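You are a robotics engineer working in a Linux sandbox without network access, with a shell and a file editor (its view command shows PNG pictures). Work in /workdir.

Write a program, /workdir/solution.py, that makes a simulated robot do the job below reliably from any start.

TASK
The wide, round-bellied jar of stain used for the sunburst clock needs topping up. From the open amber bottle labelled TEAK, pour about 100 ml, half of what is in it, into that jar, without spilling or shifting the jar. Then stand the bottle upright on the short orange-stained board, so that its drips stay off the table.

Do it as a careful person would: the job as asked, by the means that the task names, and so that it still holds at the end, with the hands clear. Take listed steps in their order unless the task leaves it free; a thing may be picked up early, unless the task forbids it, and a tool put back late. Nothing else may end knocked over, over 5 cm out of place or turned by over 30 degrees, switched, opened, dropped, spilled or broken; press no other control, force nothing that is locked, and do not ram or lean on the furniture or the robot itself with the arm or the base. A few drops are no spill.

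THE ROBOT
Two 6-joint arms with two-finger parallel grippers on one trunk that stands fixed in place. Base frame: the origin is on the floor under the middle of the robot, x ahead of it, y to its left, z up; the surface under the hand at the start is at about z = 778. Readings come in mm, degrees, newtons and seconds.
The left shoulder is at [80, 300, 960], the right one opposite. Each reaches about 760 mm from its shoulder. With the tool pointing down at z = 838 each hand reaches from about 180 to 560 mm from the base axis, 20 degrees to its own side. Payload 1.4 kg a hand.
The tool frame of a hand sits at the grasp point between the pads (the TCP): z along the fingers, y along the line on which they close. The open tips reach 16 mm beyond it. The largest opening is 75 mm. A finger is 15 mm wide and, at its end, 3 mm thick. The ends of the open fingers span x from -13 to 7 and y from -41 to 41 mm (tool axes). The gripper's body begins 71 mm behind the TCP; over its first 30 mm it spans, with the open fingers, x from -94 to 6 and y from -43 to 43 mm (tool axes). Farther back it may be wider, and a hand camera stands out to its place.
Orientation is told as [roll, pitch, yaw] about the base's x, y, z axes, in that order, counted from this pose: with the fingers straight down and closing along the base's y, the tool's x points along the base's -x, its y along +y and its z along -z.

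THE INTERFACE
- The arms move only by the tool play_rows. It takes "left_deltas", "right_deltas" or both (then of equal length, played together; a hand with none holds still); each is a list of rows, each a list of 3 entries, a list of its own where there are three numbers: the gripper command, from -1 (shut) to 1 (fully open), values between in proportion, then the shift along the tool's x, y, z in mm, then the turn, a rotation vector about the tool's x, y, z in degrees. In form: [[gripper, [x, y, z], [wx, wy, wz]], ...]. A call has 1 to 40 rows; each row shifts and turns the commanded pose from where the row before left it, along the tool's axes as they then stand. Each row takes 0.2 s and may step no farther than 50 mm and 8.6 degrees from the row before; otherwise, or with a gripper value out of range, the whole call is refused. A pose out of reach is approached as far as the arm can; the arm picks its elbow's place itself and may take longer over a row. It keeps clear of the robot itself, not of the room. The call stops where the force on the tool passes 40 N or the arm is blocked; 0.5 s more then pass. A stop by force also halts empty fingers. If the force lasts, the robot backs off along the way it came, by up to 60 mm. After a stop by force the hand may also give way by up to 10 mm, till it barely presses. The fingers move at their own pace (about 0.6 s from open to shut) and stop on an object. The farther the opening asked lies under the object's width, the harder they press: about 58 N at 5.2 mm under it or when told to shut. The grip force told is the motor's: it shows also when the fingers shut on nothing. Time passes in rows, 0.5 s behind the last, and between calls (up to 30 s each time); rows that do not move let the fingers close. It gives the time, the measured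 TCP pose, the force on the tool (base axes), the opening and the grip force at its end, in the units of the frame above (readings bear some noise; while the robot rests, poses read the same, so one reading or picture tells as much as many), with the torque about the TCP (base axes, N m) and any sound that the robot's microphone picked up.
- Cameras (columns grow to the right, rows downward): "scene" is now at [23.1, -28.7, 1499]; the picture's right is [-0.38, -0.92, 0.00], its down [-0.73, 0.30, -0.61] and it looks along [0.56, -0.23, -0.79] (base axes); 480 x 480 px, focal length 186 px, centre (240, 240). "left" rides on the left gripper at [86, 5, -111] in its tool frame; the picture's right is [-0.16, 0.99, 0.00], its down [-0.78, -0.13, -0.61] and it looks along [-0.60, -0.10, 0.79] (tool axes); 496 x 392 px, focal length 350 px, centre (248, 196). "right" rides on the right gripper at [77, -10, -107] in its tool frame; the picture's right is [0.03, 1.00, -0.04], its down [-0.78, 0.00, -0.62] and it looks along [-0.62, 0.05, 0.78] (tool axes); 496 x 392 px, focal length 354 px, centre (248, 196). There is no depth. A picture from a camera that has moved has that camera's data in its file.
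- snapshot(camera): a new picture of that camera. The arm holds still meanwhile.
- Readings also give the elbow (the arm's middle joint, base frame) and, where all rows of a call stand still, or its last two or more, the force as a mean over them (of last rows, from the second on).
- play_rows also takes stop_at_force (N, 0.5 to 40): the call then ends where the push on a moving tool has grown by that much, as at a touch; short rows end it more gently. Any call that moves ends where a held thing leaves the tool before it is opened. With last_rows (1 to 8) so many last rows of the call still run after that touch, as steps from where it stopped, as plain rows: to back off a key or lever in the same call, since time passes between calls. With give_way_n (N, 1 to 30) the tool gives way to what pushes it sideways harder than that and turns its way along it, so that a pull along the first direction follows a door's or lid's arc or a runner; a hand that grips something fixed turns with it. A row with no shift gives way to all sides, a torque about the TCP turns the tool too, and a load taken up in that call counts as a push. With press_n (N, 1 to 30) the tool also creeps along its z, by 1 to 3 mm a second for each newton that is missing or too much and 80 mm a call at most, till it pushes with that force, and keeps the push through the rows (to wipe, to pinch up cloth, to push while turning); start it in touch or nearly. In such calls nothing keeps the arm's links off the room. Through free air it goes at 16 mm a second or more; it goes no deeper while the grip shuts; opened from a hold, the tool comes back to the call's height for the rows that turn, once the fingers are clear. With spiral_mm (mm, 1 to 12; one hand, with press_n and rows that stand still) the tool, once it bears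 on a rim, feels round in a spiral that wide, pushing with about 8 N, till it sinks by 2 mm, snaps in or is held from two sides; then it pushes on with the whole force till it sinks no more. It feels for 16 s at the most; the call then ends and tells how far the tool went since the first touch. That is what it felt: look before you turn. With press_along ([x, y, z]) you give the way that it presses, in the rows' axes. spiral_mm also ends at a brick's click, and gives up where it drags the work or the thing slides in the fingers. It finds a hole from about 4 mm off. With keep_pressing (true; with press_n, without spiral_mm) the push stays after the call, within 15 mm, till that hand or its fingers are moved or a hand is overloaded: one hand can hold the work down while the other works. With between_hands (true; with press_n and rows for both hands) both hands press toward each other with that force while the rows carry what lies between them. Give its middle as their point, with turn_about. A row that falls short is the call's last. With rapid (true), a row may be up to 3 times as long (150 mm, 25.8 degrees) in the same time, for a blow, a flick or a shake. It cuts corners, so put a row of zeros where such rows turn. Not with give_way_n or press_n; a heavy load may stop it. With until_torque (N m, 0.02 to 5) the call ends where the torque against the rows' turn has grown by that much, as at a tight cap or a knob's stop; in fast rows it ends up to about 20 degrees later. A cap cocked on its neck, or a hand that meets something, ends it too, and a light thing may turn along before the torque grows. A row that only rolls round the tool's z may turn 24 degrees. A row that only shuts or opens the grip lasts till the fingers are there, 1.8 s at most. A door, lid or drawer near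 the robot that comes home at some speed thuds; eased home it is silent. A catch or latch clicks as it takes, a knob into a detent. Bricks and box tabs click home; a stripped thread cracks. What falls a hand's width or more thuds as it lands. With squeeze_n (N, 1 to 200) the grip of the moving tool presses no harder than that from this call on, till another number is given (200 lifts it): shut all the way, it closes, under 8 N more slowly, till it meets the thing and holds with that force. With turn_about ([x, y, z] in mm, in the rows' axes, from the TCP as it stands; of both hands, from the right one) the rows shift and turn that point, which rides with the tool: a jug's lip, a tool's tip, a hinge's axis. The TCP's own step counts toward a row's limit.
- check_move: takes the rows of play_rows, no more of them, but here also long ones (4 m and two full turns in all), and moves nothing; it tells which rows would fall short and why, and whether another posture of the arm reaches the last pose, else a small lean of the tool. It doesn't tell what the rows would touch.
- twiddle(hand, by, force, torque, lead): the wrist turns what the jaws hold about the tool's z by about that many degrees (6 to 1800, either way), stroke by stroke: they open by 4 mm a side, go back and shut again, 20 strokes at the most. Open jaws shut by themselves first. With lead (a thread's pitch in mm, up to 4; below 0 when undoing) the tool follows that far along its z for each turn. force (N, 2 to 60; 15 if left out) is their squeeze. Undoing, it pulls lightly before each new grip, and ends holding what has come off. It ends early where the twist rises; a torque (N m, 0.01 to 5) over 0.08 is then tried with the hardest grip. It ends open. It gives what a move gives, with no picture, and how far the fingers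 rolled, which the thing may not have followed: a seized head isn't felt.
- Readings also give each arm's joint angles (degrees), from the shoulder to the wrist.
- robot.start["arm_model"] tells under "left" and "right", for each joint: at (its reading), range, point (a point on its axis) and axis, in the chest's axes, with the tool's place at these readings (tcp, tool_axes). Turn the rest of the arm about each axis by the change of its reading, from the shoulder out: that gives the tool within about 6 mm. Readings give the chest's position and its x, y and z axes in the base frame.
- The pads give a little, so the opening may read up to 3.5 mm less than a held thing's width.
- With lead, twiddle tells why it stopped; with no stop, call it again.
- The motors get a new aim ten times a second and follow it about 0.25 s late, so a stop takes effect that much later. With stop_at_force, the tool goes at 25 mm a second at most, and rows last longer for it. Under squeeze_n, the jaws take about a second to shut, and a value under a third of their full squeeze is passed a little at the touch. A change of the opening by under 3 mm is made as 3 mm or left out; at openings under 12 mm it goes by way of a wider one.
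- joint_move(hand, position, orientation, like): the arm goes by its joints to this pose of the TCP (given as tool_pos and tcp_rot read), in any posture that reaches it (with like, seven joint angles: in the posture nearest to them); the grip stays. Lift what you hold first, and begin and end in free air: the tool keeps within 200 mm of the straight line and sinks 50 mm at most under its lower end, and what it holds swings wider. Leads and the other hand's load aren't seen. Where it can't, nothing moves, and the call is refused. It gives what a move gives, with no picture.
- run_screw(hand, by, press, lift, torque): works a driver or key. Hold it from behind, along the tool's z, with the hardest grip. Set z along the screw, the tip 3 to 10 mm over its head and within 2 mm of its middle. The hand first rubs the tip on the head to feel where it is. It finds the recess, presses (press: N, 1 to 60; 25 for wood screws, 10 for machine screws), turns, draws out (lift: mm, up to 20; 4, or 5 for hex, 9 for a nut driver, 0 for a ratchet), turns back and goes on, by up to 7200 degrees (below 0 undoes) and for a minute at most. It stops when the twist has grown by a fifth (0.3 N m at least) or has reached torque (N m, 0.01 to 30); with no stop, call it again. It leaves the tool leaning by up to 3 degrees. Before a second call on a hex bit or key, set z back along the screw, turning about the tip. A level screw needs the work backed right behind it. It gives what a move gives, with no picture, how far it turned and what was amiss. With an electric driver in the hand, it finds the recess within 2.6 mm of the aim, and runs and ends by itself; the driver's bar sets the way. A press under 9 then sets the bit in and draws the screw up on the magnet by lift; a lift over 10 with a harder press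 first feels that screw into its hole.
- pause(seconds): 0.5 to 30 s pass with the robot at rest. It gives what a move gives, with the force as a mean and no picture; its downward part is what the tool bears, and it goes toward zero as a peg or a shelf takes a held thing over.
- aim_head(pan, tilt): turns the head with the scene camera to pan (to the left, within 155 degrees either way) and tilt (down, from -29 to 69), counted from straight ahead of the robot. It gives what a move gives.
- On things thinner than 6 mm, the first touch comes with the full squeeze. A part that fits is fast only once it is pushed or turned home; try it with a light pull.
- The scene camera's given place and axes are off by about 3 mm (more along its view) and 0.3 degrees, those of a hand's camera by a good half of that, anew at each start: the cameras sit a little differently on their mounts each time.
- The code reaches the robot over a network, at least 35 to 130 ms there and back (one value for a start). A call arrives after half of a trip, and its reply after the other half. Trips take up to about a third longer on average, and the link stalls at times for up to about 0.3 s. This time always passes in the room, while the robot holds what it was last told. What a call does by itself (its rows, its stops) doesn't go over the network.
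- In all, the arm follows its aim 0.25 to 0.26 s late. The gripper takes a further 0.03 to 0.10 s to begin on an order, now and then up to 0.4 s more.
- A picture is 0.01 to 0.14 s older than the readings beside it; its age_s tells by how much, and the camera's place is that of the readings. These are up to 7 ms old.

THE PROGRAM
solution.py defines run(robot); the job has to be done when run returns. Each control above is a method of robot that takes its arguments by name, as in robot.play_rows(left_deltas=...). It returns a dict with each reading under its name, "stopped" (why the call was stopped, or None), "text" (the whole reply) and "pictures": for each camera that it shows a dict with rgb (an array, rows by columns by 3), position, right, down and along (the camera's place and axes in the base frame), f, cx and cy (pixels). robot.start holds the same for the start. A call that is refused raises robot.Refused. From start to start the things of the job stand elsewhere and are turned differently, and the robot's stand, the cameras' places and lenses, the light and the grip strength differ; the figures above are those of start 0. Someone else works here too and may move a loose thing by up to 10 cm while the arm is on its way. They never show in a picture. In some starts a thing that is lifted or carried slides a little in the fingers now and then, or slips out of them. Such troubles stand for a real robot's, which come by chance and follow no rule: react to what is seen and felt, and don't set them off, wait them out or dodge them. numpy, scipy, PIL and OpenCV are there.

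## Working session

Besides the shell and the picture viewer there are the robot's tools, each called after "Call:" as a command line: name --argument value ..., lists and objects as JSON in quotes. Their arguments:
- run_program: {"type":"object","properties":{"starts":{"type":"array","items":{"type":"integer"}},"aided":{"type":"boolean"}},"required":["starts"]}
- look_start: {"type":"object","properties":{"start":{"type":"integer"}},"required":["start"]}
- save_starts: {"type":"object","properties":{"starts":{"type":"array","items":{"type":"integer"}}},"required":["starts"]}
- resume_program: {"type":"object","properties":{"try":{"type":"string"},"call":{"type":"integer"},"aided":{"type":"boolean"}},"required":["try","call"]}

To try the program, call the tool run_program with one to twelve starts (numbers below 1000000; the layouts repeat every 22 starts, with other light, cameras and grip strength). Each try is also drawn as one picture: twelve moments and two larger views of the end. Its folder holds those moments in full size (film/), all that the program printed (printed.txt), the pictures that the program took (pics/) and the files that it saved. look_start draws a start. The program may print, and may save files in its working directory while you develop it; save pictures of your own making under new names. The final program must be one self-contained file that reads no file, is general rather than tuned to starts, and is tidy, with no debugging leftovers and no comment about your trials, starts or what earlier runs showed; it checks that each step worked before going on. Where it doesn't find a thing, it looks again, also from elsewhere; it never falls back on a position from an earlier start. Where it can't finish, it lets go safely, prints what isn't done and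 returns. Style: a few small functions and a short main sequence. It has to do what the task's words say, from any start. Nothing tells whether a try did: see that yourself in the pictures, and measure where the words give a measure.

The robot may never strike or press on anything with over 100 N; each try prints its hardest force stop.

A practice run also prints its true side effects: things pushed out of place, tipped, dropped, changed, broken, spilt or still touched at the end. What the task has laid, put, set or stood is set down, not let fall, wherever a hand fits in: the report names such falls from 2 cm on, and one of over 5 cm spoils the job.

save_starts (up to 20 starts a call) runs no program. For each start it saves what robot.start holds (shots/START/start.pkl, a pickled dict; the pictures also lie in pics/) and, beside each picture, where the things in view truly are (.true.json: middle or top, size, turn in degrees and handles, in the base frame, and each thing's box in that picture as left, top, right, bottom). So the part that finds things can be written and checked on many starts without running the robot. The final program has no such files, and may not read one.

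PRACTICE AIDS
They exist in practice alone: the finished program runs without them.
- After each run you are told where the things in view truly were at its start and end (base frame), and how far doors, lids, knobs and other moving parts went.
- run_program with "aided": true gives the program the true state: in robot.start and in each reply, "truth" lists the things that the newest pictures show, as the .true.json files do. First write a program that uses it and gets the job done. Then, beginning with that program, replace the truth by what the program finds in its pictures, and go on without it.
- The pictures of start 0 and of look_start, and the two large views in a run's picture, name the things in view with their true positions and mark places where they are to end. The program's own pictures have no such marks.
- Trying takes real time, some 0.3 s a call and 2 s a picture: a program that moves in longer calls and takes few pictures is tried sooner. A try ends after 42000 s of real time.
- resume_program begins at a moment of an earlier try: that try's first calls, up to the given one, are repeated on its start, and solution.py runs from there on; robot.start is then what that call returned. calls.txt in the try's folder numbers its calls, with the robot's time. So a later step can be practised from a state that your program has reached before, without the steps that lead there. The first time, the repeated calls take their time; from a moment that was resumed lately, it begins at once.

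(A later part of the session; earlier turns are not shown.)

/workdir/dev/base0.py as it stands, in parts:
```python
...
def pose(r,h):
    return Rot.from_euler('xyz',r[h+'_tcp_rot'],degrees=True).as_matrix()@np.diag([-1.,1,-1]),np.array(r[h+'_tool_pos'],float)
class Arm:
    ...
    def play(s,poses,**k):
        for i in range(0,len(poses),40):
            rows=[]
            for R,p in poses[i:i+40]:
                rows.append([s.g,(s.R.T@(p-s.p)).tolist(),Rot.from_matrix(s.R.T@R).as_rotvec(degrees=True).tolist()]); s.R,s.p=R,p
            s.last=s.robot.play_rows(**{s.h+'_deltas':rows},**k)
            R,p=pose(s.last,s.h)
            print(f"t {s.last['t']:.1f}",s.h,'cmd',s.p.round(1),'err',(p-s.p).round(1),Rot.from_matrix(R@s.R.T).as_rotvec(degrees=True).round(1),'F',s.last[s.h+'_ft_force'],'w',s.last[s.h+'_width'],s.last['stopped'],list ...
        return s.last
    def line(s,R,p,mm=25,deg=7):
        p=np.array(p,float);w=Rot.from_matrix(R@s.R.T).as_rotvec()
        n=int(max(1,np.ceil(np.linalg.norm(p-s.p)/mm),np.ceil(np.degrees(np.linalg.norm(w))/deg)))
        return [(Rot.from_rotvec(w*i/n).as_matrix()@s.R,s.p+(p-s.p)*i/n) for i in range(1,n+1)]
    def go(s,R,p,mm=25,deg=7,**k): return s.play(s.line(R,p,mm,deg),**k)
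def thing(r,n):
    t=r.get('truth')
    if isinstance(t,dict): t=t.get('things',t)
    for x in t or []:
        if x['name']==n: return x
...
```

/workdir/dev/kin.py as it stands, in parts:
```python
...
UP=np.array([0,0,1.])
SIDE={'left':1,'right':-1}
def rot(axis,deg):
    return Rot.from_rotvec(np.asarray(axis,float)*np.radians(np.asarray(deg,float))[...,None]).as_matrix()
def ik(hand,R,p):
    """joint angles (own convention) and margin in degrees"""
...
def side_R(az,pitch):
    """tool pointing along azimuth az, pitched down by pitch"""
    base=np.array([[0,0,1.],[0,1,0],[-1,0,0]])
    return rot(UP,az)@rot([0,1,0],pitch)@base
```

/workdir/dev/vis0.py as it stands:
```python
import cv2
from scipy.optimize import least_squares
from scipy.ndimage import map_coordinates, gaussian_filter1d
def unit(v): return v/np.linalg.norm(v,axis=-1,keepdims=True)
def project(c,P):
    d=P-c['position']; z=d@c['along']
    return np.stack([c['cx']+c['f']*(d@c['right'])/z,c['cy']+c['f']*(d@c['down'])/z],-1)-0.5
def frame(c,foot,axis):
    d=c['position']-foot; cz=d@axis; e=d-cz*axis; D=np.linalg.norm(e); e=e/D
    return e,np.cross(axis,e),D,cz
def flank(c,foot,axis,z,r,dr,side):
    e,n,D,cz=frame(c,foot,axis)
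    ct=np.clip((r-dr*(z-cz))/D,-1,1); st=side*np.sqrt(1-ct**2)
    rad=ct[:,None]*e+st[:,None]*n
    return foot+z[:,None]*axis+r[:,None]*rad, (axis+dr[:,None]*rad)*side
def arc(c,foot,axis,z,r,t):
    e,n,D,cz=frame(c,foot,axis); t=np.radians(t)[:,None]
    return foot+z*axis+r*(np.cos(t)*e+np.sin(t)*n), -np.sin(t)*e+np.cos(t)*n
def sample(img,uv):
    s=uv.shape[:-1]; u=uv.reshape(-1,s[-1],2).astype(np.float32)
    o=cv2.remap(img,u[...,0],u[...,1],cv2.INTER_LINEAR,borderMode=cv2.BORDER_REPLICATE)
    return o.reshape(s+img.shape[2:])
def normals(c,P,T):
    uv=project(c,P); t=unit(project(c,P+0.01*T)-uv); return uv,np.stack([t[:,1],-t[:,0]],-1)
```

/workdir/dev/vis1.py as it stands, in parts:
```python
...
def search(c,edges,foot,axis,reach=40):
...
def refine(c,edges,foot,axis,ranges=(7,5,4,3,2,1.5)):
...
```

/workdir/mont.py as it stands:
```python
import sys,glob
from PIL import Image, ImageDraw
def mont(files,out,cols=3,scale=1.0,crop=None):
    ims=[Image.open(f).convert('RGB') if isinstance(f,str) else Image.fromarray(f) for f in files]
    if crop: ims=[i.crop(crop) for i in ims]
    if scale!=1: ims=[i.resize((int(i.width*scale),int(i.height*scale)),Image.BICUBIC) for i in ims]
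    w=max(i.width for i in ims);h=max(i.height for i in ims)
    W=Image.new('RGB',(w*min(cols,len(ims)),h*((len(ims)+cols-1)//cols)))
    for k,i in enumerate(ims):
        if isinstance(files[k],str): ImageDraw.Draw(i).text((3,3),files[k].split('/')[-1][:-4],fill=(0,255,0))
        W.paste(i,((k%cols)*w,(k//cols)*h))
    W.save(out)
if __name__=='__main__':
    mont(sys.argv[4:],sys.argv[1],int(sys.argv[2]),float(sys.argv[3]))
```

View /workdir/v/a.png

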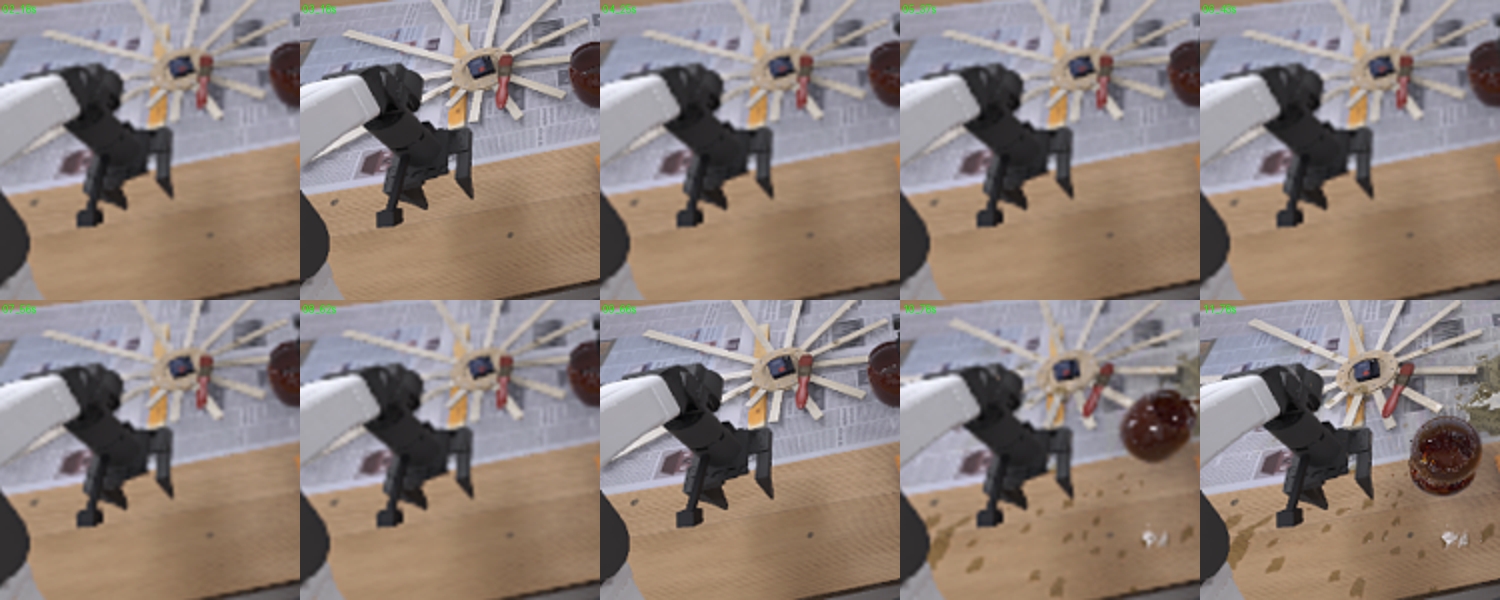

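View /workdir/v/b.png

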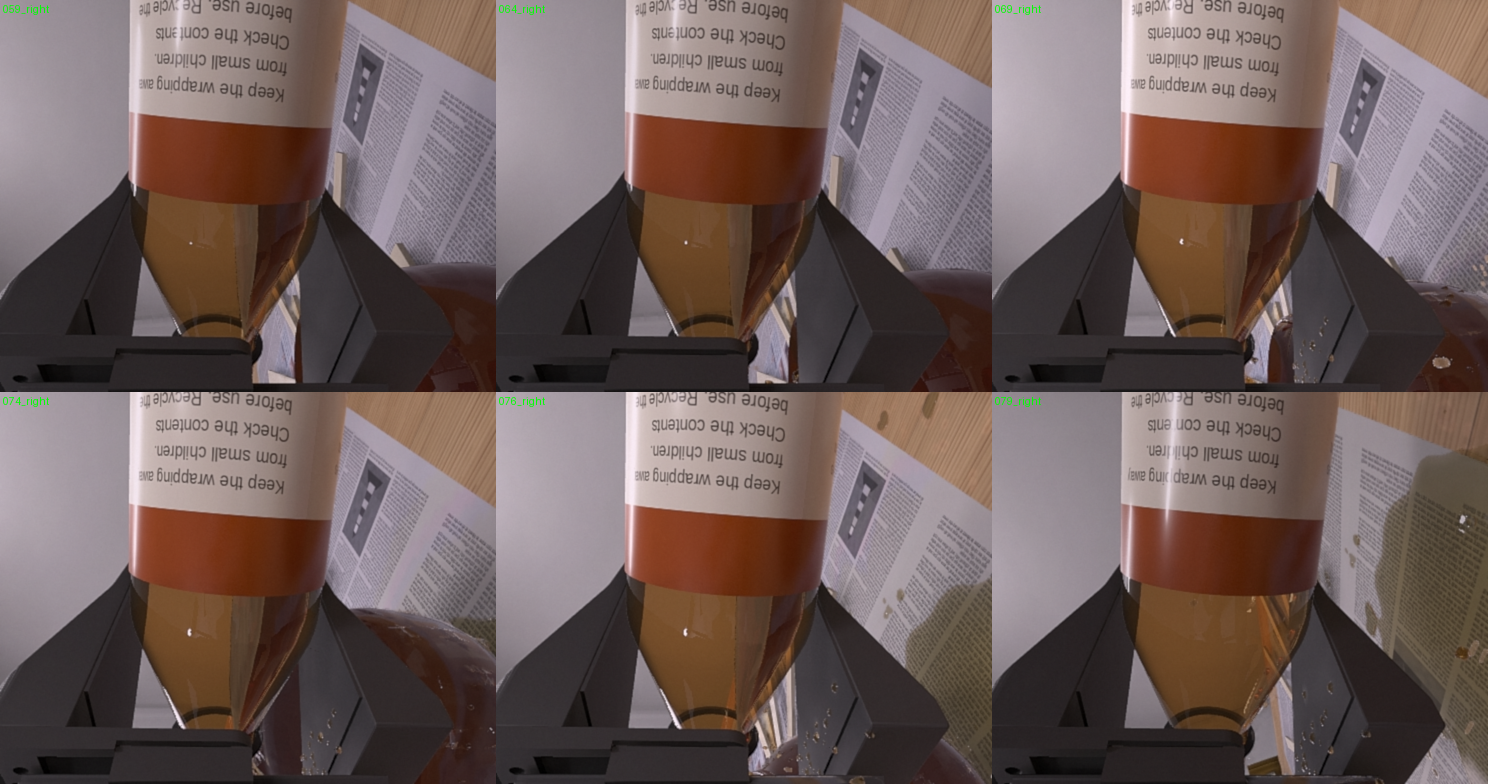

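```bash
cd /workdir/dev && cat > e3.py <<'E'
def main(robot):
    a=Arm(robot,'right');l=Arm(robot,'left')
    a.go(side_R(0,70),a.p+[0,0,130]);l.go(side_R(0,70),l.p+[0,0,130])
    a.g=0.62
    a.go(side_R(0,0),[520,-220,1100])
    l.go(side_R(-90,37),[450,0,1130])
    for roll in (0,-45,-90,0,45,90):
        R=side_R(0,0)@rot(UP,roll)
        a.go(R,np.array([520,-220,1144])+44*R[:,0]);robot.snapshot(camera='left')
    a.go(side_R(0,0),[520,-220,1100])
    a.go(side_R(85,0),[450,-150,1100]);robot.snapshot(camera='left')
E
cat kin.py base0.py vis0.py vis1.py e3.py | sed 's/^            print(f"t {s.last/            0 and print(f"t {s.last/' > ../solution.py
```

```text
(no output)
```

Call:
run_program --starts '[0]' --aided true

```text
start 0: the program ran to its end; ended at 29 s after 19 calls; force stops 0; side effects: none; picture: runs/005_start0/film.png
truly, at the start (base frame, mm): teak stain bottle middle [289.0, -99.0, 872.0], turned 15.0 degrees; round stain jar middle [645.0, 4.0, 840.0], turned -89.0 degrees; stained sample board middle [368.0, 43.0, 786.0], turned 44.0 degrees; lid middle [335.0, -222.0, 786.0], turned -132.0 degrees; pencilled offcut middle [560.0, -351.0, 787.0], turned -8.0 degrees; red jar lid middle [583.0, -208.0, 785.0], turned -43.0 degrees; wide wax brush middle [592.0, -447.0, 783.0], turned -5.0 degrees; blue stain brush middle [607.0, -520.0, 783.0], turned 3.0 degrees; red stain brush middle [701.0, 244.0, 806.0], turned 0.0 degrees; pine trial board middle [727.0, -215.0, 786.0], turned -116.0 degrees; stirring stick middle [633.0, -572.0, 780.0], turned 1.0 degrees; sanding block middle [751.0, -436.0, 793.0], turned -106.0 degrees; stained batten middle [776.0, 370.0, 783.0], turned -89.0 degrees; sunburst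 wall clock middle [810.0, 408.0, 795.0], turned -89.0 degrees
truly, at the end (base frame, mm): teak stain bottle middle [289.0, -99.0, 872.0], turned 15.0 degrees; round stain jar middle [645.0, 4.0, 840.0], turned -89.0 degrees; stained sample board middle [368.0, 43.0, 786.0], turned 44.0 degrees; lid middle [335.0, -222.0, 786.0], turned -132.0 degrees; red jar lid middle [583.0, -208.0, 785.0], turned -43.0 degrees; pencilled offcut middle [560.0, -351.0, 787.0], turned -8.0 degrees; pine trial board middle [727.0, -215.0, 786.0], turned -116.0 degrees
```

```bash
cd /workdir && python3 mont.py v/a.png 3 1 $(ls runs/005_start0/pics/*left.png | grep -v 000_ | sed 4d)
```

```text
(no output)
```

View /workdir/v/a.png

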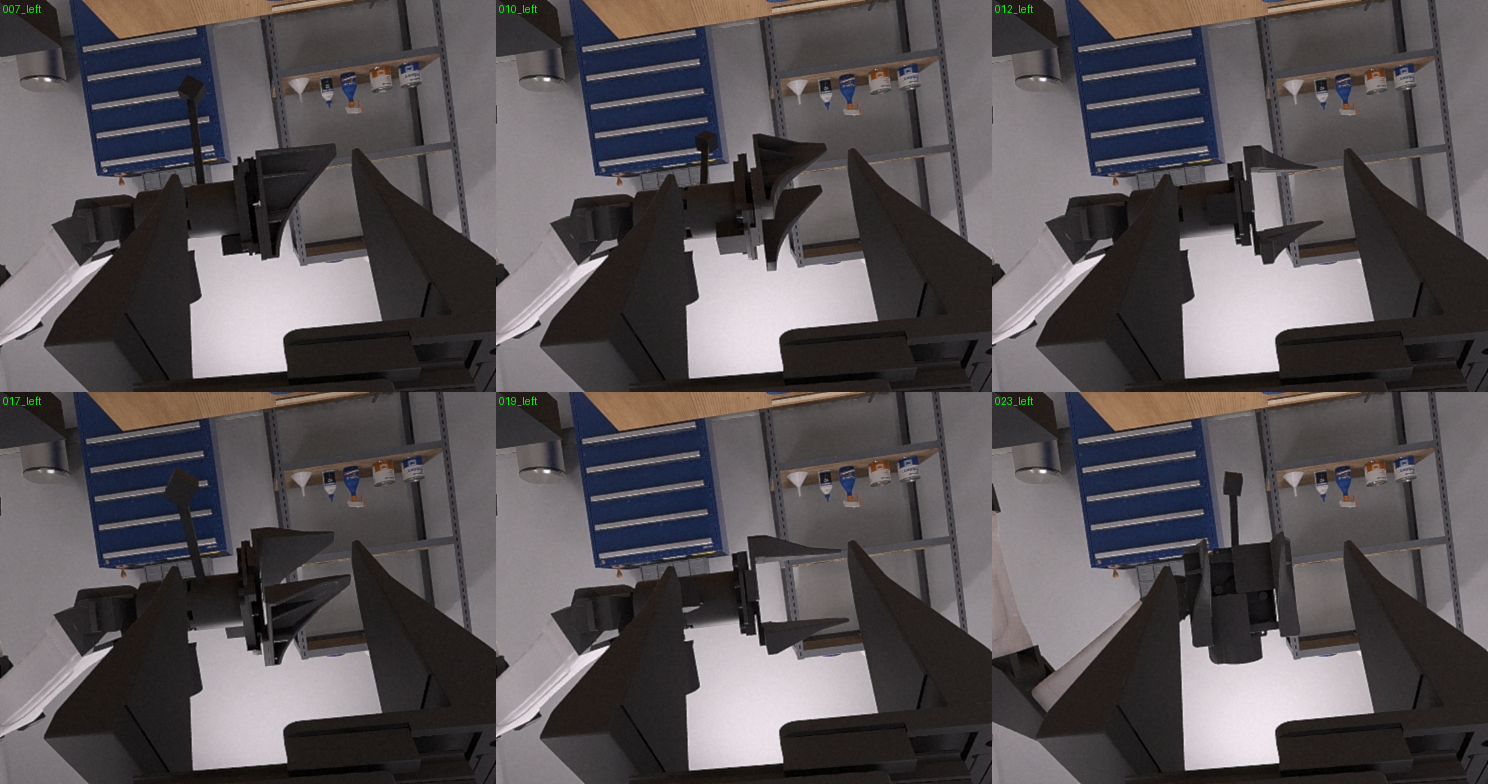

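```bash
cd /workdir/dev && sed -i 's/^            print(f"t {s.last/            note(f"t {s.last/' base0.py && cat >> base0.py <<'E'
def note(*a):
    with open('notes.txt','a') as f: print(*a,file=f)
E
cat > e4.py <<'E'
PHI=14;H=105
def see(robot,a,foot,axis,wide=True):
    c=robot.snapshot(camera=a.h)['pictures'][a.h];s=0
    if wide: foot,axis,s=search(c,bottle_edges,foot,axis,reach=wide)
    foot,axis,q=refine(c,bottle_edges,foot,axis)
    note('seen',foot.round(1),axis.round(3),round(s,2),round(q,2)); return foot,axis
def align(a,b):
    v=np.cross(a,b);return Rot.from_rotvec(v/(np.linalg.norm(v)+1e-12)*np.arctan2(np.linalg.norm(v),a@b)).as_matrix()
def hd(az): return np.stack([np.cos(np.radians(az)),np.sin(np.radians(az)),0*np.asarray(az,float)],-1)
def best_az(h,P):
    az=np.arange(-180,180,5.);R=side_R(az,PHI)
    qs=[ik(h,R,P+UP*(H+dz)-b*hd(az)) for dz,b in [(0,0),(50,90),(0,60),(150,0)]]
    m=np.min([q[1] for q in qs],0);sc=np.minimum(m,25)-.1*abs(qs[0][0][:,4])
    return az[sc.argmax()],sc.max()
LIP=np.array([-(188-H)*np.cos(np.radians(PHI)),0,-4-(188-H)*np.sin(np.radians(PHI))])
def pour_pose(rim,d,beta,t,lip=LIP,extra=0):
    R=rot(hd(d+90),t+0*d)@side_R(d+beta,PHI)
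    return R,rim-15*hd(d)+UP*(55+188*max(np.cos(np.radians(t))-.17,0))+extra-R@lip
def best_pour(h,J):
    d,b=np.meshgrid(np.arange(-180,180,5.),[s*x for s in(1,-1) for x in (55,60,65,70,75,80)]);d=d.ravel();b=b.ravel()
    qs=[ik(h,*pour_pose(J+UP*150,d,b,t)) for t in (0,30,60,80,95)]
    m=np.min([q[1] for q in qs],0);sc=np.minimum(m,15)-.4*(abs(b)-55)-.03*abs(qs[-1][0][:,4])
    i=sc.argmax();return d[i],b[i],sc[i]
def swing(a,az,p,pitch=PHI):
    base=np.array([60,300*SIDE[a.h],0.]);n=0
    def cyl(p): v=p-base;return np.array([np.arctan2(v[1],v[0]),np.hypot(v[0],v[1]),v[2]])
    ps=a.line(side_R(az,pitch),p,mm=20,deg=6);c0,c1=cyl(a.p),cyl(p);o=[]
    for i,(R,_) in enumerate(ps):
        c=c0+(c1-c0)*(i+1)/len(ps);o.append((R,base+[c[1]*np.cos(c[0]),c[1]*np.sin(c[0]),c[2]]))
    a.play(o)
def tr(r,n): return np.array(thing(r,n)['centre'])
def mark(robot,s): robot.items.append(('mark',s,{'pictures':{}}));note('==',s)
def main(robot):
    r=robot.start
    B=tr(r,'teak stain bottle')-[0,0,94];J=tr(r,'round stain jar')-[0,0,61.5];S=tr(r,'stained sample board')+[0,0,8]
    plans={h:(best_az(h,B),best_pour(h,J),best_az(h,S)) for h in SIDE};note(plans)
    h=max(plans,key=lambda h:min(p[-1] for p in plans[h])+.01*sum(p[-1] for p in plans[h]));(az,_),(d,beta,_),(az2,_)=plans[h]
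    a=Arm(robot,h);o=Arm(robot,'left' if h=='right' else 'right')
    for x in (a,o):
        q=ik(x.h,x.R,x.p)[0];x.go(side_R(q[0],70),x.p+[0,0,150])
    q=ik(o.h,o.R,o.p)[0];base=np.array([60,300*SIDE[o.h],0.]);swing(o,45*SIDE[o.h],base+330*hd(45*SIDE[o.h])+UP*1035,70)
    mark(robot,'clear');robot.snapshot(camera='scene')
    R=side_R(az,PHI);u=hd(az)
    swing(a,az,B+UP*260-90*u)
    B=tr(robot.snapshot(camera='scene'),'teak stain bottle')-[0,0,94] if thing(robot.snapshot(camera='scene'),'teak stain bottle') else B
    a.go(R,B+UP*(H+50)-90*u);mark(robot,'look')
    foot,axis=see(robot,a,B,UP,40)
    if np.linalg.norm(tr(robot.items[-1][2],'teak stain bottle')-B-94*UP)>5: print('moved');return
    for back in (55,25,-4):
        Rg=align(UP,axis)@R
        err=pose(a.last,a.h)[1]-a.p
        a.go(Rg,foot+H*axis-back*align(UP,axis)@u-err*(back<50),mm=10)
        foot,axis=see(robot,a,foot,axis,10)
    up=axis
    a.g=-1.;a.play([(a.R,a.p)]*3);mark(robot,'shut')
    foot,axis=see(robot,a,foot,axis,10)
    a.go(a.R,a.p+[0,0,190],mm=15);mark(robot,'lifted')
    robot.snapshot(camera=h);robot.snapshot(camera='scene')
    rim=J+UP*122;off=UP*35
    swing(a,d+beta,pour_pose(rim,d,beta,0,extra=off+UP*30)[1])
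    def fix(want):
        Rm,pm=pose(a.last,h);ax=-Rm@[np.cos(np.radians(PHI)),0,np.sin(np.radians(PHI))]
        e=want-(tr(a.last,'teak stain bottle')+94*ax);note('lip error',e.round(),thing(a.last,'teak stain bottle'));return e
    back=-60*hd(d+90*np.sign(beta))+45*UP
    a.play([pour_pose(rim,d,beta,t,extra=off+UP*30+(back-UP*30)*t/60) for t in np.arange(4,61,4.)])
    mark(robot,'stage');robot.snapshot(camera='scene');robot.snapshot(camera=h)
    R,p=pour_pose(rim,d,beta,60,extra=back);off=off+fix(p+R@LIP)
    t=thing(robot.items[-1][2],'round stain jar')
    if t: rim=np.array(t['centre'])+UP*61;note('rim',rim,J)
    a.go(*pour_pose(rim,d,beta,68,extra=off),mm=12,deg=3);robot.snapshot(camera=h)
    R,p=pour_pose(rim,d,beta,68);off=off+fix(p+R@LIP)
    mark(robot,'pour');t=68
    while thing(a.last,'teak stain bottle')['tilt']<90:
        t+=2 if t>=76 else 4
        a.go(*pour_pose(rim,d,beta,t,extra=off),deg=1);a.last=robot.pause(seconds=2);robot.snapshot(camera=h)
        R,p=pour_pose(rim,d,beta,t);fix(p+R@LIP)
        note([ (k,a.last[k]) for k in a.last if k not in robot.start and 'allow' not in k and 'mean' not in k])
    robot.snapshot(camera='scene');robot.pause(seconds=4);robot.snapshot(camera=h)
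    mark(robot,'back')
    a.go(*pour_pose(rim,d,beta,t-6,extra=off),deg=2);robot.pause(seconds=1);robot.snapshot(camera=h)
    a.play([pour_pose(rim,d,beta,x,extra=off+UP*20) for x in np.linspace(t-10,0,20)])
    swing(a,az2,S+UP*(H+170));mark(robot,'place');r=robot.snapshot(camera='scene');robot.snapshot(camera=h)
    if thing(r,'stained sample board'): S=tr(r,'stained sample board')+[0,0,8]
    R=side_R(az2,PHI-4);a.go(R,S+UP*(H+70),mm=12);robot.snapshot(camera='scene')
    e=S+UP*(94+15)-tr(a.last,'teak stain bottle');a.go(R,a.p+e,mm=8);robot.snapshot(camera='scene')
    for i in range(9):
        a.go(R,a.p-5*UP,mm=5);note(thing(a.last,'teak stain bottle'))
        if a.last[h+'_ft_force'][2]>9: break
    a.g=1.;a.play([(a.R,a.p)]*2);mark(robot,'open');robot.snapshot(camera=h)
    a.go(R,a.p-70*hd(az2),mm=10);robot.snapshot(camera=h)
    a.go(R,a.p+UP*150);robot.snapshot(camera='scene')
E
cat kin.py base0.py vis0.py vis1.py e4.py > ../solution.py
```

```text
(no output)
```

Call:
run_program --starts '[2,1]' --aided true

```text
start 2: the program ran to its end; ended at 92 s after 77 calls; force stops 0; side effects: teak bottle tipped; spilled 54 ml or g; spilled 18 ml, which were soaked up; something was spilt; picture: runs/006_start2/film.png
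truly, at the start (base frame, mm): teak stain bottle middle [435.0, -110.0, 873.0], turned 85.0 degrees; round stain jar middle [653.0, -11.0, 841.0], turned -97.0 degrees; stained sample board middle [398.0, 2.0, 787.0], turned 6.0 degrees; lid middle [340.0, -229.0, 787.0], turned -61.0 degrees; pencilled offcut middle [541.0, -356.0, 788.0], turned -8.0 degrees; red jar lid middle [568.0, -202.0, 786.0], turned -137.0 degrees; wide wax brush middle [530.0, -447.0, 784.0], turned 0.0 degrees; blue stain brush middle [548.0, -526.0, 784.0], turned -5.0 degrees; pine trial board middle [708.0, -257.0, 787.0], turned -92.0 degrees; stirring stick middle [567.0, -581.0, 781.0], turned -7.0 degrees; red stain brush middle [739.0, 219.0, 807.0], turned -7.0 degrees; sanding block middle [733.0, -442.0, 794.0], turned -95.0 degrees; mixing cup middle [813.0, -287.0, 815.0], turned -152.0 degrees; stained batten middle [829.0, 335.0, 784.0], turned -97.0 degrees
truly, at the end (base frame, mm): teak stain bottle middle [353.0, -356.0, 812.0], turned -12.0 degrees; round stain jar middle [700.0, -13.0, 841.0], turned -91.0 degrees; stained sample board middle [398.0, 2.0, 787.0], turned 6.0 degrees; red jar lid middle [550.0, -247.0, 786.0], turned -143.0 degrees; pencilled offcut middle [541.0, -356.0, 788.0], turned -8.0 degrees; wide wax brush middle [530.0, -447.0, 784.0], turned 0.0 degrees; pine trial board middle [708.0, -257.0, 787.0], turned -92.0 degrees; blue stain brush middle [548.0, -526.0, 784.0], turned -5.0 degrees
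truly, parts that move: red setting wheel turns from 0 (shut) to 360 (open) degrees: -0 at the start, -0 to -0 on the way, -0 at the end

start 1: the program did not end by itself; ended at 24646 s after 18824 calls; force stops 0; side effects: none; picture: runs/006_start1/film.png
truly, at the start (base frame, mm): teak stain bottle middle [264.0, -159.0, 870.0], turned 25.0 degrees; round stain jar middle [644.0, -40.0, 837.0], turned -94.0 degrees; stained sample board middle [351.0, 119.0, 784.0], turned -98.0 degrees; lid middle [339.0, -263.0, 784.0], turned -128.0 degrees; pencilled offcut middle [517.0, -381.0, 785.0], turned -29.0 degrees; red jar lid middle [542.0, -232.0, 783.0], turned -151.0 degrees; wide wax brush middle [564.0, -498.0, 781.0], turned -6.0 degrees; pine trial board middle [668.0, -255.0, 784.0], turned -98.0 degrees; blue stain brush middle [559.0, -558.0, 781.0], turned -2.0 degrees; red stain brush middle [721.0, 194.0, 804.0], turned -5.0 degrees; sanding block middle [724.0, -412.0, 791.0], turned -133.0 degrees; stained batten middle [807.0, 313.0, 781.0], turned -94.0 degrees; sunburst wall clock middle [844.0, 347.0, 793.0], turned -94.0 degrees
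truly, at the end (base frame, mm): teak stain bottle middle [264.0, -159.0, 870.0], turned 25.0 degrees; round stain jar middle [644.0, -40.0, 837.0], turned -94.0 degrees; stained sample board middle [351.0, 119.0, 784.0], turned -98.0 degrees; pencilled offcut middle [517.0, -381.0, 785.0], turned -29.0 degrees; lid middle [339.0, -263.0, 784.0], turned -128.0 degrees; blue stain brush middle [559.0, -558.0, 781.0], turned -2.0 degrees; wide wax brush middle [564.0, -498.0, 781.0], turned -6.0 degrees; stirring stick middle [580.0, -613.0, 778.0], turned -4.0 degrees
truly, parts that move: red setting wheel turns from 0 (shut) to 360 (open) degrees: -0 at the start, -0 to -0 on the way, -0 at the end
```

```bash
cd /workdir; du -sh runs/*; df -h . | tail -1; head -24 runs/006_start1/notes.txt | cut -c1-200; echo; sed "s/'name': 'teak stain bottle', //; s/'size': \[66.0, 66.0, 188.0\], //; s/None \[\]//" runs/006_start2/notes.txt | grep -v '^\[\]' | cut -c1-140 | awk 'NR<45 || NR>54'
```

```text
15M	runs/003_start2
34M	runs/004_start2
12M	runs/005_start0
1.9G	runs/006_start1
33M	runs/006_start2
/dev/vda        252G  3.4G   78G   5% /
{'left': ((np.float64(-55.0), np.float64(23.478494624279925)), (np.float64(40.0), np.int64(-60), np.float64(11.909580482736864)), (np.float64(5.0), np.float64(9.084133392254069))), 'right': ((np.float
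t 1.8 left cmd [ 398.8  299.7 1035.8] err [-0.4  0.4 -4.7] [-0.   0.8  0. ] F [1.7, 0.0, -0.3] w 75.1 None []
t 3.9 right cmd [ 397.4 -302.6 1034.4] err [ 0.2 -1.2 -4.9] [-0.3  0.9  0. ] F [-2.5, -1.0, -3.7] w 75.1 None []
t 7.1 right cmd [ 293.3 -533.3 1035. ] err [ 1.1 -0.2 -1.7] [-0.2  0.2  0.3] F [0.8, -0.9, 1.2] w 75.1 None []
== clear
t 12.3 left cmd [ 212.4  -85.3 1036. ] err [-0.3  0.9  3.4] [-0.4  0.6 -0.1] F [2.6, 1.0, 3.1] w 75.1 None []
t 14.2 left cmd [212.4 -85.3 931. ] err [-0.9 -0.3  3.7] [-0.3  0.4  0.1] F [-2.1, 2.0, 8.5] w 75.1 None []
== look
seen [ 250.6 -166.6  796.9] [0.008 0.076 0.997] 0.46 0.55
t 15.4 left cmd [ 219.9 -113.7  898.4] err [-8.4 28.1 36.1] [ 4.1 -0.   0.1] F [-0.8, 3.5, 8.2] w 75.1 None []
seen [ 250.6 -166.5  796.7] [0.008 0.075 0.997] 0.49 0.53
t 16.6 left cmd [ 245.5 -166.3  863.9] err [-34.   80.7  70.6] [ 4.  -0.1  0.1] F [-1.9, 3.3, 8.2] w 75.1 None []
seen [ 250.7 -166.8  796.8] [0.008 0.077 0.997] 0.48 0.53
t 17.7 left cmd [ 287.9 -242.7  831.1] err [-76.5 157.  103.3] [ 4.1 -0.  -0.1] F [-2.6, 5.8, 8.9] w 75.1 None []
seen [ 250.8 -166.6  796.6] [0.009 0.076 0.997] 0.48 0.55
t 19.7 left cmd [ 287.9 -242.7  831.1] err [-77.5 156.5 103.3] [ 4.2 -0.1 -0.4] F [-2.8, 5.6, 9.6] w 0.0 None []
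== shut
seen [ 251.2 -166.9  796.6] [0.006 0.079 0.997] 0.41 0.48
t 23.3 left cmd [ 287.9 -242.7 1021.1] err [-75.4 141.   90.7] [ 4.8 -0.4 -0. ] F [1.5, 2.4, -3.8] w 0.0 None []
== lifted
t 28.4 left cmd [ 636.2  -51.  1089.6] err [-79.8 135.  116.9] [ 3.9 -0.7 -0.3] F [-1.0, 0.1, 0.2] w 0.0 None []
t 32.0 left cmd [ 541.1  -52.4 1050.9] err [-73.9 137.6 110.2] [ 4.9 -0.6 -0.3] F [5.0, -2.1, 3.2] w 0.0 None []
== stage
lip error [268. 108. 138.] {'name': 'teak stain bottle', 'centre': [264.0, -159.0, 870.0], 'size': [66.0, 66.0, 188.0], 'yaw': 25.0, 'tilt': 0, 'foot_top_z': [776.0, 964.0]}

{'left': ((np.float64(-50.0), np.float64(24.67425457991628)), (np.float64(45.0), np.int64(-60), np.float64(11.983238452270228)), (np.float64
t 2.0 right cmd [ 399.3 -299.1 1034.4] err [-0.4  0.2 -5.5] [-0.1  0.7 -0. ] F [3.9, 1.4, 0.7] w 75.0 
t 4.1 left cmd [ 397.7  299.7 1035.4] err [ 0.8 -0.9 -4.9] [ 0.3  0.8 -0.2] F [3.5, 0.7, -1.2] w 75.0 
t 7.3 left cmd [ 293.3  533.3 1035. ] err [ 3.3  0.6 -0.9] [ 0.2  0.2 -0.5] F [4.6, 2.8, 2.4] w 75.0 
== clear
t 11.0 right cmd [ 390.  -187.9 1039. ] err [0.4 0.4 1.5] [-0.4 -0.  -0.4] F [1.1, 0.2, 2.2] w 75.0 
t 13.0 right cmd [ 390.  -187.9  934. ] err [0.6 0.3 3.4] [-0.3 -0.6 -0.4] F [-3.2, -0.7, 2.7] w 75.0 
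== look
seen [ 437.5 -111.   788.5] [-0.041 -0.001  0.999] 0.52 0.49
t 15.3 right cmd [ 405.7 -158.8  892.3] err [ 0.7 -1.2  1.9] [ 0.1 -0.1  0.2] F [-1.1, -1.1, 2.6] w 75.0 
seen [ 435.1 -103.3  790.6] [-0.048 -0.022  0.999] 0.57 0.56
t 17.1 right cmd [ 416.9 -126.   892.4] err [-3.2 -0.7 -0.6] [-0.1  0.3 -0.1] F [-3.5, -2.2, 3.3] w 75.0 
seen [ 434.3 -100.1  792.4] [-0.051 -0.043  0.998] 0.6 0.58
t 19.0 right cmd [ 434.1 -100.5  898. ] err [-2.  -2.1 -0.2] [-0.4 -0.1  0.2] F [-3.0, -1.8, 2.7] w 75.0 
seen [433.  -98.9 791.7] [-0.048 -0.045  0.998] 0.55 0.51
t 20.9 right cmd [ 434.1 -100.5  898. ] err [-1.4 -1.   0.3] [-0.3 -0.1  0.2] F [-2.4, -0.5, 1.8] w 60.6 
== shut
seen [437.7 -92.  796.1] [-0.052 -0.073  0.996] 0.52 0.37
t 23.5 right cmd [ 434.1 -100.5 1088. ] err [  -4.7   -2.1 -121.8] [-0.7  3.2 -0.4] F [-0.6, -1.1, -0.1] w 27.4 stopped in row 7 (right hand
== lifted
t 26.9 right cmd [ 658.3  -23.  1093.6] err [ -12.2   -4.7 -137.5] [-0.2  6.  -0.1] F [-11.8, -3.9, 0.2] w 27.4 
t 30.8 right cmd [ 612.1 -106.2 1054.6] err [ -12.3   -1.9 -151.3] [-0.   6.3 -0.2] F [8.9, 3.1, -2.8] w 27.4 
== stage
lip error [ 25.  82. 134.] {'centre': [580.0, -198.0, 881.0], 'yaw': 19.0, 'tilt': 76, 'foot_top_z': [816.0, 945.0]}
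rim [699. -16. 902.] [653.  -11.  779.5]
t 33.9 right cmd [ 743.3  -24.5 1131.2] err [ -63.7  -36.6 -178.9] [ 4.   5.5 -0.3] F [-4.8, -3.0, -1.1] w 27.2 
lip error [57. 43. 33.] {'centre': [656.0, -157.0, 920.0], 'yaw': 21.0, 'tilt': 76, 'foot_top_z': [855.0, 985.0]}
== pour
t 34.9 right cmd [ 800.3   16.4 1157.5] err [-120.3  -77.7 -204.7] [ 8.   6.2 -0.4] F [-1.2, -1.6, -1.0] w 27.2 
lip error [57. 43. 21.] {'centre': [656.0, -157.0, 920.0], 'yaw': 21.0, 'tilt': 76, 'foot_top_z': [855.0, 985.0]}
t 39.4 right cmd [ 800.6   14.7 1150.5] err [-121.4  -77.5 -209.3] [ 7.9  6.8 -0.4] F [-3.3, -2.2, -3.0] w 27.2 
lip error [56. 42. 20.] {'centre': [657.0, -159.0, 914.0], 'yaw': 15.0, 'tilt': 80, 'foot_top_z': [854.0, 973.0]}
t 43.3 right cmd [ 800.7   14.  1146.9] err [-121.5  -76.5 -213.5] [ 8.2  7.2 -0.3] F [2.8, 0.5, -1.9] w 27.2 
lip error [56. 41. 21.] {'centre': [658.0, -159.0, 909.0], 'yaw': 12.0, 'tilt': 82, 'foot_top_z': [852.0, 966.0]}
t 47.4 right cmd [ 800.8   13.4 1143.3] err [-122.3  -78.7 -221. ] [ 7.3  7.5 -0.7] F [5.7, 2.4, -2.0] w 27.2 
lip error [54. 42. 26.] {'centre': [659.0, -161.0, 902.0], 'yaw': 7.0, 'tilt': 85, 'foot_top_z': [850.0, 955.0]}
t 51.3 right cmd [ 800.9   12.8 1145.5] err [-121.2  -76.1 -209.9] [ 8.   6.5 -0.5] F [2.3, 1.3, -1.3] w 27.2 
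lip error [55. 40. 14.] {'centre': [660.0, -160.0, 916.0], 'yaw': 5.0, 'tilt': 86, 'foot_top_z': [865.0, 967.0]}
t 55.4 right cmd [ 801.    12.4 1148.4] err [-122.1  -76.8 -208.3] [ 8.3  6.4 -0.5] F [-1.5, -1.4, -0.5] w 27.2 
lip error [56. 41.  8.] {'centre': [659.0, -161.0, 924.0], 'yaw': 2.0, 'tilt': 87, 'foot_top_z': [875.0, 973.0]}
t 59.2 right cmd [ 801.1   12.1 1151.3] err [-122.2  -78.  -213.1] [ 8.1  6.9 -0.3] F [-2.1, -2.3, -2.4] w 27.2 
lip error [56. 41. 12.] {'centre': [660.0, -162.0, 924.0], 'yaw': -1.0, 'tilt': 90, 'foot_top_z': [879.0, 970.0]}
== back
t 68.5 right cmd [ 800.8   13.4 1143.3] err [-123.2  -77.4 -218.2] [ 6.1  7.1 -0.7] F [11.6, 5.8, -2.1] w 27.0 
t 82.4 right cmd [459. 369. 954.] err [ -99.6 -655.6  -35.2] [-70.3  -2.1   3.3] F [-3.9, 0.8, 1.4] w 27.0 
{'centre': [343.0, -367.0, 890.0], 'yaw': 3.0, 'tilt': 76, 'foot_top_z': [823.0, 957.0]}
t 83.2 right cmd [459. 369. 949.] err [ -99.7 -655.7  -30.3] [-70.3  -2.    3.2] F [-2.9, 0.7, 0.5] w 27.0 
{'centre': [343.0, -367.0, 890.0], 'yaw': 3.0, 'tilt': 76, 'foot_top_z': [823.0, 957.0]}
t 84.1 right cmd [459. 369. 944.] err [ -99.1 -660.7  -27.7] [-70.3  -1.2   3.3] F [-1.1, 0.6, -3.3] w 27.0 
{'centre': [342.0, -372.0, 888.0], 'yaw': 2.0, 'tilt': 76, 'foot_top_z': [821.0, 955.0]}
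t 85.0 right cmd [459. 369. 939.] err [ -99.1 -660.7  -22.7] [-70.3  -1.2   3.3] F [-2.2, 2.0, -2.5] w 27.0 
{'centre': [342.0, -372.0, 888.0], 'yaw': 2.0, 'tilt': 76, 'foot_top_z': [821.0, 955.0]}
t 85.8 right cmd [459. 369. 934.] err [ -97.7 -664.4  -18.1] [-70.3  -1.2   3.3] F [-2.4, 2.1, 0.0] w 27.0 
{'centre': [344.0, -375.0, 887.0], 'yaw': 2.0, 'tilt': 76, 'foot_top_z': [820.0, 954.0]}
t 86.7 right cmd [459. 369. 929.] err [ -97.6 -664.7  -13. ] [-70.2  -1.1   3.4] F [-1.3, 0.4, -2.7] w 27.0 
{'centre': [344.0, -375.0, 887.0], 'yaw': 2.0, 'tilt': 76, 'foot_top_z': [819.0, 954.0]}
t 87.6 right cmd [459. 369. 924.] err [ -96.3 -669.2   -8.1] [-70.2  -1.1   3.4] F [-1.1, 1.5, -2.0] w 27.0 
{'centre': [345.0, -380.0, 886.0], 'yaw': 3.0, 'tilt': 76, 'foot_top_z': [819.0, 954.0]}
t 89.0 right cmd [459. 369. 924.] err [ -94.5 -669.8   -5.4] [-71.1  -1.9   3.3] F [-0.8, 1.0, -0.8] w 75.0 
== open
t 90.1 right cmd [391.4 350.9 924. ] err [ -26.9 -651.7   -5.4] [-71.1  -1.9   3.3] F [-0.7, 1.7, -1.9] w 75.0 
t 92.1 right cmd [ 391.4  350.9 1074. ] err [ -32.5 -512.6 -102.4] [-71.2  -2.9   2.6] F [-3.3, -4.9, -0.4] w 75.0 
```

```bash
cd /workdir && ls runs/006_start1; head -20 runs/006_start1/calls.txt | cut -c1-250; tail -3 runs/006_start1/printed.txt; (cd runs/006_start1/pics && ls | grep -v '^0[0-3]' | xargs rm); python3 - <<'E'
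import pickle
L=pickle.load(open('runs/006_start2/log.pkl','rb'))
k=0
for n,a,r in L:
    if 'text' in r and n!='snapshot':
        x=[l for l in r['text'].split('\n') if not l.startswith(('left_','right_','t:','chest','head','right joints','left joints'))]
        if x and k<6: print(r['t'],r['stopped'],x,[q for q in r if q not in L[0][2]]);k+=1
E
grep -n -i "teak" runs/006_start2/notes.txt | head -2;  python3 mont.py v/a.png 4 .75 $(ls runs/006_start2/pics/*.png | grep -v 000_ | sed -n 6,11p) $(ls runs/006_start1/pics/*.png | grep -v 000_ | sed -n '4p;10p')
```

```text
calls.txt
film
film.png
notes.txt
pics
printed.txt
solution.py
1 1.8 s play_rows
2 3.9 s play_rows
3 7.1 s play_rows
4 7.2 s snapshot
5 12.3 s play_rows
6 12.4 s snapshot
7 12.5 s snapshot
8 14.2 s play_rows
9 14.3 s snapshot
10 15.4 s play_rows
11 15.5 s snapshot
12 16.6 s play_rows
13 16.7 s snapshot
14 17.7 s play_rows
15 17.9 s snapshot
16 19.7 s play_rows
17 19.8 s snapshot
18 23.3 s play_rows
19 23.4 s snapshot
20 23.5 s snapshot
23.5 stopped in row 7 (right hand): the held thing left the tool; the commanded pose is now the measured one ['stopped in row 7 (right hand): the held thing left the tool; the commanded pose is now the measured one'] ["right joints allow a turn about the tool's z of", 'stopped in row 7 (right hand)']
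33.9 None ['right hand out of reach, approached as far as the arm can: row 9 (row 9: the arm is stretched; short by 5.0 mm and 0.0 degrees)'] ['right hand out of reach, approached as far as the arm can', "right joints allow a turn about the tool's z of"]
34.9 None ['right hand out of reach, approached as far as the arm can: row 1 (row 1: the arm is stretched; short by 19.0 mm and 1.0 degrees)'] ['right hand out of reach, approached as far as the arm can', "right joints allow a turn about the tool's z of"]
71.2 None ['right hand out of reach, approached as far as the arm can: row 1 (row 1: the arm is stretched; short by 14.0 mm and 2.0 degrees)'] ['right hand out of reach, approached as far as the arm can', "right joints allow a turn about the tool's z of"]
76.0 None ['right hand out of reach, approached as far as the arm can: row 20 (row 20: joint 3 at its end (1 is at the shoulder); short by 6.0 mm and 0.0 degrees)'] ['right hand out of reach, approached as far as the arm can', "right joints allow a turn about the tool's z of"]
77.2 None ['right hand out of reach, approached as far as the arm can: row 1 (row 1: joint 3 at its end (1 is at the shoulder); short by 8.0 mm and 0.0 degrees)'] ['right hand out of reach, approached as far as the arm can', "right joints allow a turn about the tool's z of"]
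24:lip error [ 25.  82. 134.] {'name': 'teak stain bottle', 'centre': [580.0, -198.0, 881.0], 'size': [66.0, 66.0, 188.0], 'yaw': 19.0, 'tilt': 76, 'foot_top_z': [816.0, 945.0]}
27:lip error [57. 43. 33.] {'name': 'teak stain bottle', 'centre': [656.0, -157.0, 920.0], 'size': [66.0, 66.0, 188.0], 'yaw': 21.0, 'tilt': 76, 'foot_top_z': [855.0, 985.0]}
```

View /workdir/v/a.png

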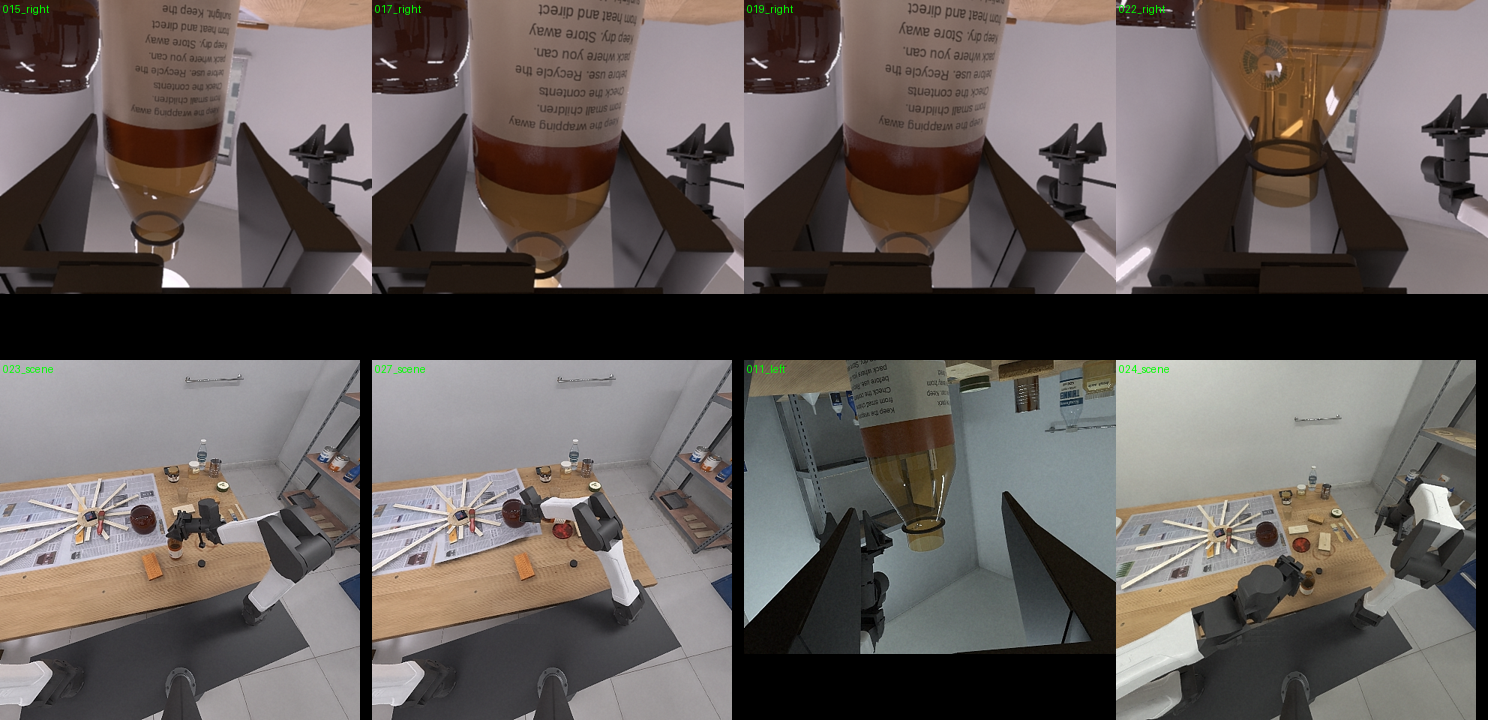

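```bash
cd /workdir && sed -n 14,19p runs/006_start2/calls.txt; python3 - <<'E'
import pickle,numpy as np
for s,pts in [(7,[(23,470),(445,438),(120,335),(340,322),(240,430),(219,430)]),(17,[(55,422),(424,414),(150,313),(370,310),(240,398)]),(5,[(148,308)])]:
    c=pickle.load(open(f'shots/{s}/start.pkl','rb'))['pictures']['scene']
    for u,v in pts:
        d=c['along']+c['right']*(u-240)/c['f']+c['down']*(v-240)/c['f'];print(s,(c['position']+d*(893-c['position'][2])/d[2]).round())
E
cd dev; sed '/^def main/,$d' e4.py > lib4.py; cat > e5.py <<'E'
def main(robot):
    a=Arm(robot,'right');a.g=-1.
    for i in range(10):
        r=a.go(a.R,a.p+[0,0,7]);print(r['right_tool_pos'],r['right_width'],r['right_grip_force'],thing(r,'teak stain bottle')['centre'],r['stopped'])
        if r['stopped']: break
    l=Arm(robot,'left')
    for x in (200,215,230,245,260):
        R=side_R(-90,14);p=np.array([x-60,-100,1050.]);p2=p-[0,0,170]
        print(x-60,robot.check_move(left_deltas=[[1,(l.R.T@[0,0,150]).tolist(),[0,0,0]],[1,(l.R.T@(p-l.p-[0,0,150])).tolist(),Rot.from_matrix(l.R.T@R).as_rotvec(degrees=True).tolist()],[1,(R.T@(p2-p)).tolist(),[0,0,0]]])['text'])
E
cat kin.py base0.py vis0.py vis1.py lib4.py e5.py > ../solution.py
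```

```text
14 19.0 s play_rows
15 19.1 s snapshot
16 20.9 s play_rows
17 21.0 s snapshot
18 23.5 s play_rows
19 23.7 s snapshot
7 [-80. 409. 893.]
7 [ -76. -406.  893.]
7 [152. 282. 893.]
7 [ 155. -261.  893.]
7 [-42.  -0. 893.]
7 [-40.  42. 893.]
17 [-75. 406. 893.]
17 [ -76. -409.  893.]
17 [153. 245. 893.]
17 [ 150. -366.  893.]
17 [-40.  -0. 893.]
5 [-74. 416. 893.]
```

Call:
resume_program --try "006_start2" --call 17 --aided true

```text
start 2: the program ran to its end; ended at 31 s after 15 calls; force stops 0; side effects: teak bottle is still touched; picture: runs/007_start2/film.png
truly, at the start (base frame, mm): teak stain bottle middle [435.0, -110.0, 873.0], turned 85.0 degrees; round stain jar middle [653.0, -11.0, 841.0], turned -97.0 degrees; stained sample board middle [398.0, 2.0, 787.0], turned 6.0 degrees; lid middle [340.0, -229.0, 787.0], turned -61.0 degrees; pencilled offcut middle [541.0, -356.0, 788.0], turned -8.0 degrees; red jar lid middle [568.0, -202.0, 786.0], turned -137.0 degrees; wide wax brush middle [530.0, -447.0, 784.0], turned 0.0 degrees; blue stain brush middle [548.0, -526.0, 784.0], turned -5.0 degrees; pine trial board middle [708.0, -257.0, 787.0], turned -92.0 degrees; stirring stick middle [567.0, -581.0, 781.0], turned -7.0 degrees; red stain brush middle [739.0, 219.0, 807.0], turned -7.0 degrees; sanding block middle [733.0, -442.0, 794.0], turned -95.0 degrees; mixing cup middle [813.0, -287.0, 815.0], turned -152.0 degrees; stained batten middle [829.0, 335.0, 784.0], turned -97.0 degrees
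truly, at the end (base frame, mm): teak stain bottle middle [431.0, -113.0, 920.0], turned 82.0 degrees; round stain jar middle [653.0, -11.0, 841.0], turned -97.0 degrees; stained sample board middle [398.0, 2.0, 787.0], turned 6.0 degrees; lid middle [340.0, -229.0, 787.0], turned -61.0 degrees; pine trial board middle [708.0, -257.0, 787.0], turned -92.0 degrees; wide wax brush middle [530.0, -447.0, 784.0], turned 0.0 degrees; mixing cup middle [813.0, -287.0, 815.0], turned -152.0 degrees
[432.1, -101.3, 899.1] 60.6 53.5 [436.0, -111.0, 874.0] None
[429.1, -102.5, 899.6] 60.5 53.4 [433.0, -112.0, 874.0] None
[428.1, -103.4, 903.3] 60.2 53.1 [431.0, -113.0, 874.0] None
[426.9, -103.0, 907.5] 60.2 52.9 [429.0, -113.0, 878.0] None
[427.4, -103.7, 914.3] 60.2 52.8 [430.0, -113.0, 885.0] None
[428.4, -102.9, 922.1] 60.2 52.7 [431.0, -113.0, 893.0] None
[427.8, -103.5, 928.6] 60.2 53.0 [430.0, -113.0, 899.0] None
[428.6, -103.2, 935.1] 60.2 52.7 [431.0, -113.0, 906.0] None
[428.5, -103.0, 942.1] 60.2 53.1 [431.0, -113.0, 913.0] None
[428.7, -103.0, 949.1] 60.2 53.0 [431.0, -113.0, 920.0] None
140 left hand would fall short: row 1, 2, 3 (row 1: joint 4 at its end (1 is at the shoulder); short by 75.0 mm and 0.0 degrees; no clear posture reaches the last pose from here; it does with the tool turned by [0.0, 4.0, -15.0] degrees about the base axes)
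155 left hand would fall short: row 1, 2, 3 (row 1: joint 4 at its end (1 is at the shoulder); short by 75.0 mm and 0.0 degrees; no clear posture reaches the last pose from here; it does with the tool turned by [0.0, 4.0, -15.0] degrees about the base axes)
170 left hand would fall short: row 1, 2 (row 1: joint 4 at its end (1 is at the shoulder); short by 75.0 mm and 0.0 degrees; another posture of the arm reaches the last pose)
185 left hand would fall short: row 1, 2 (row 1: joint 4 at its end (1 is at the shoulder); short by 75.0 mm and 0.0 degrees; another posture of the arm reaches the last pose)
200 left hand would fall short: row 1, 2 (row 1: joint 4 at its end (1 is at the shoulder); short by 75.0 mm and 0.0 degrees; another posture of the arm reaches the last pose)
```

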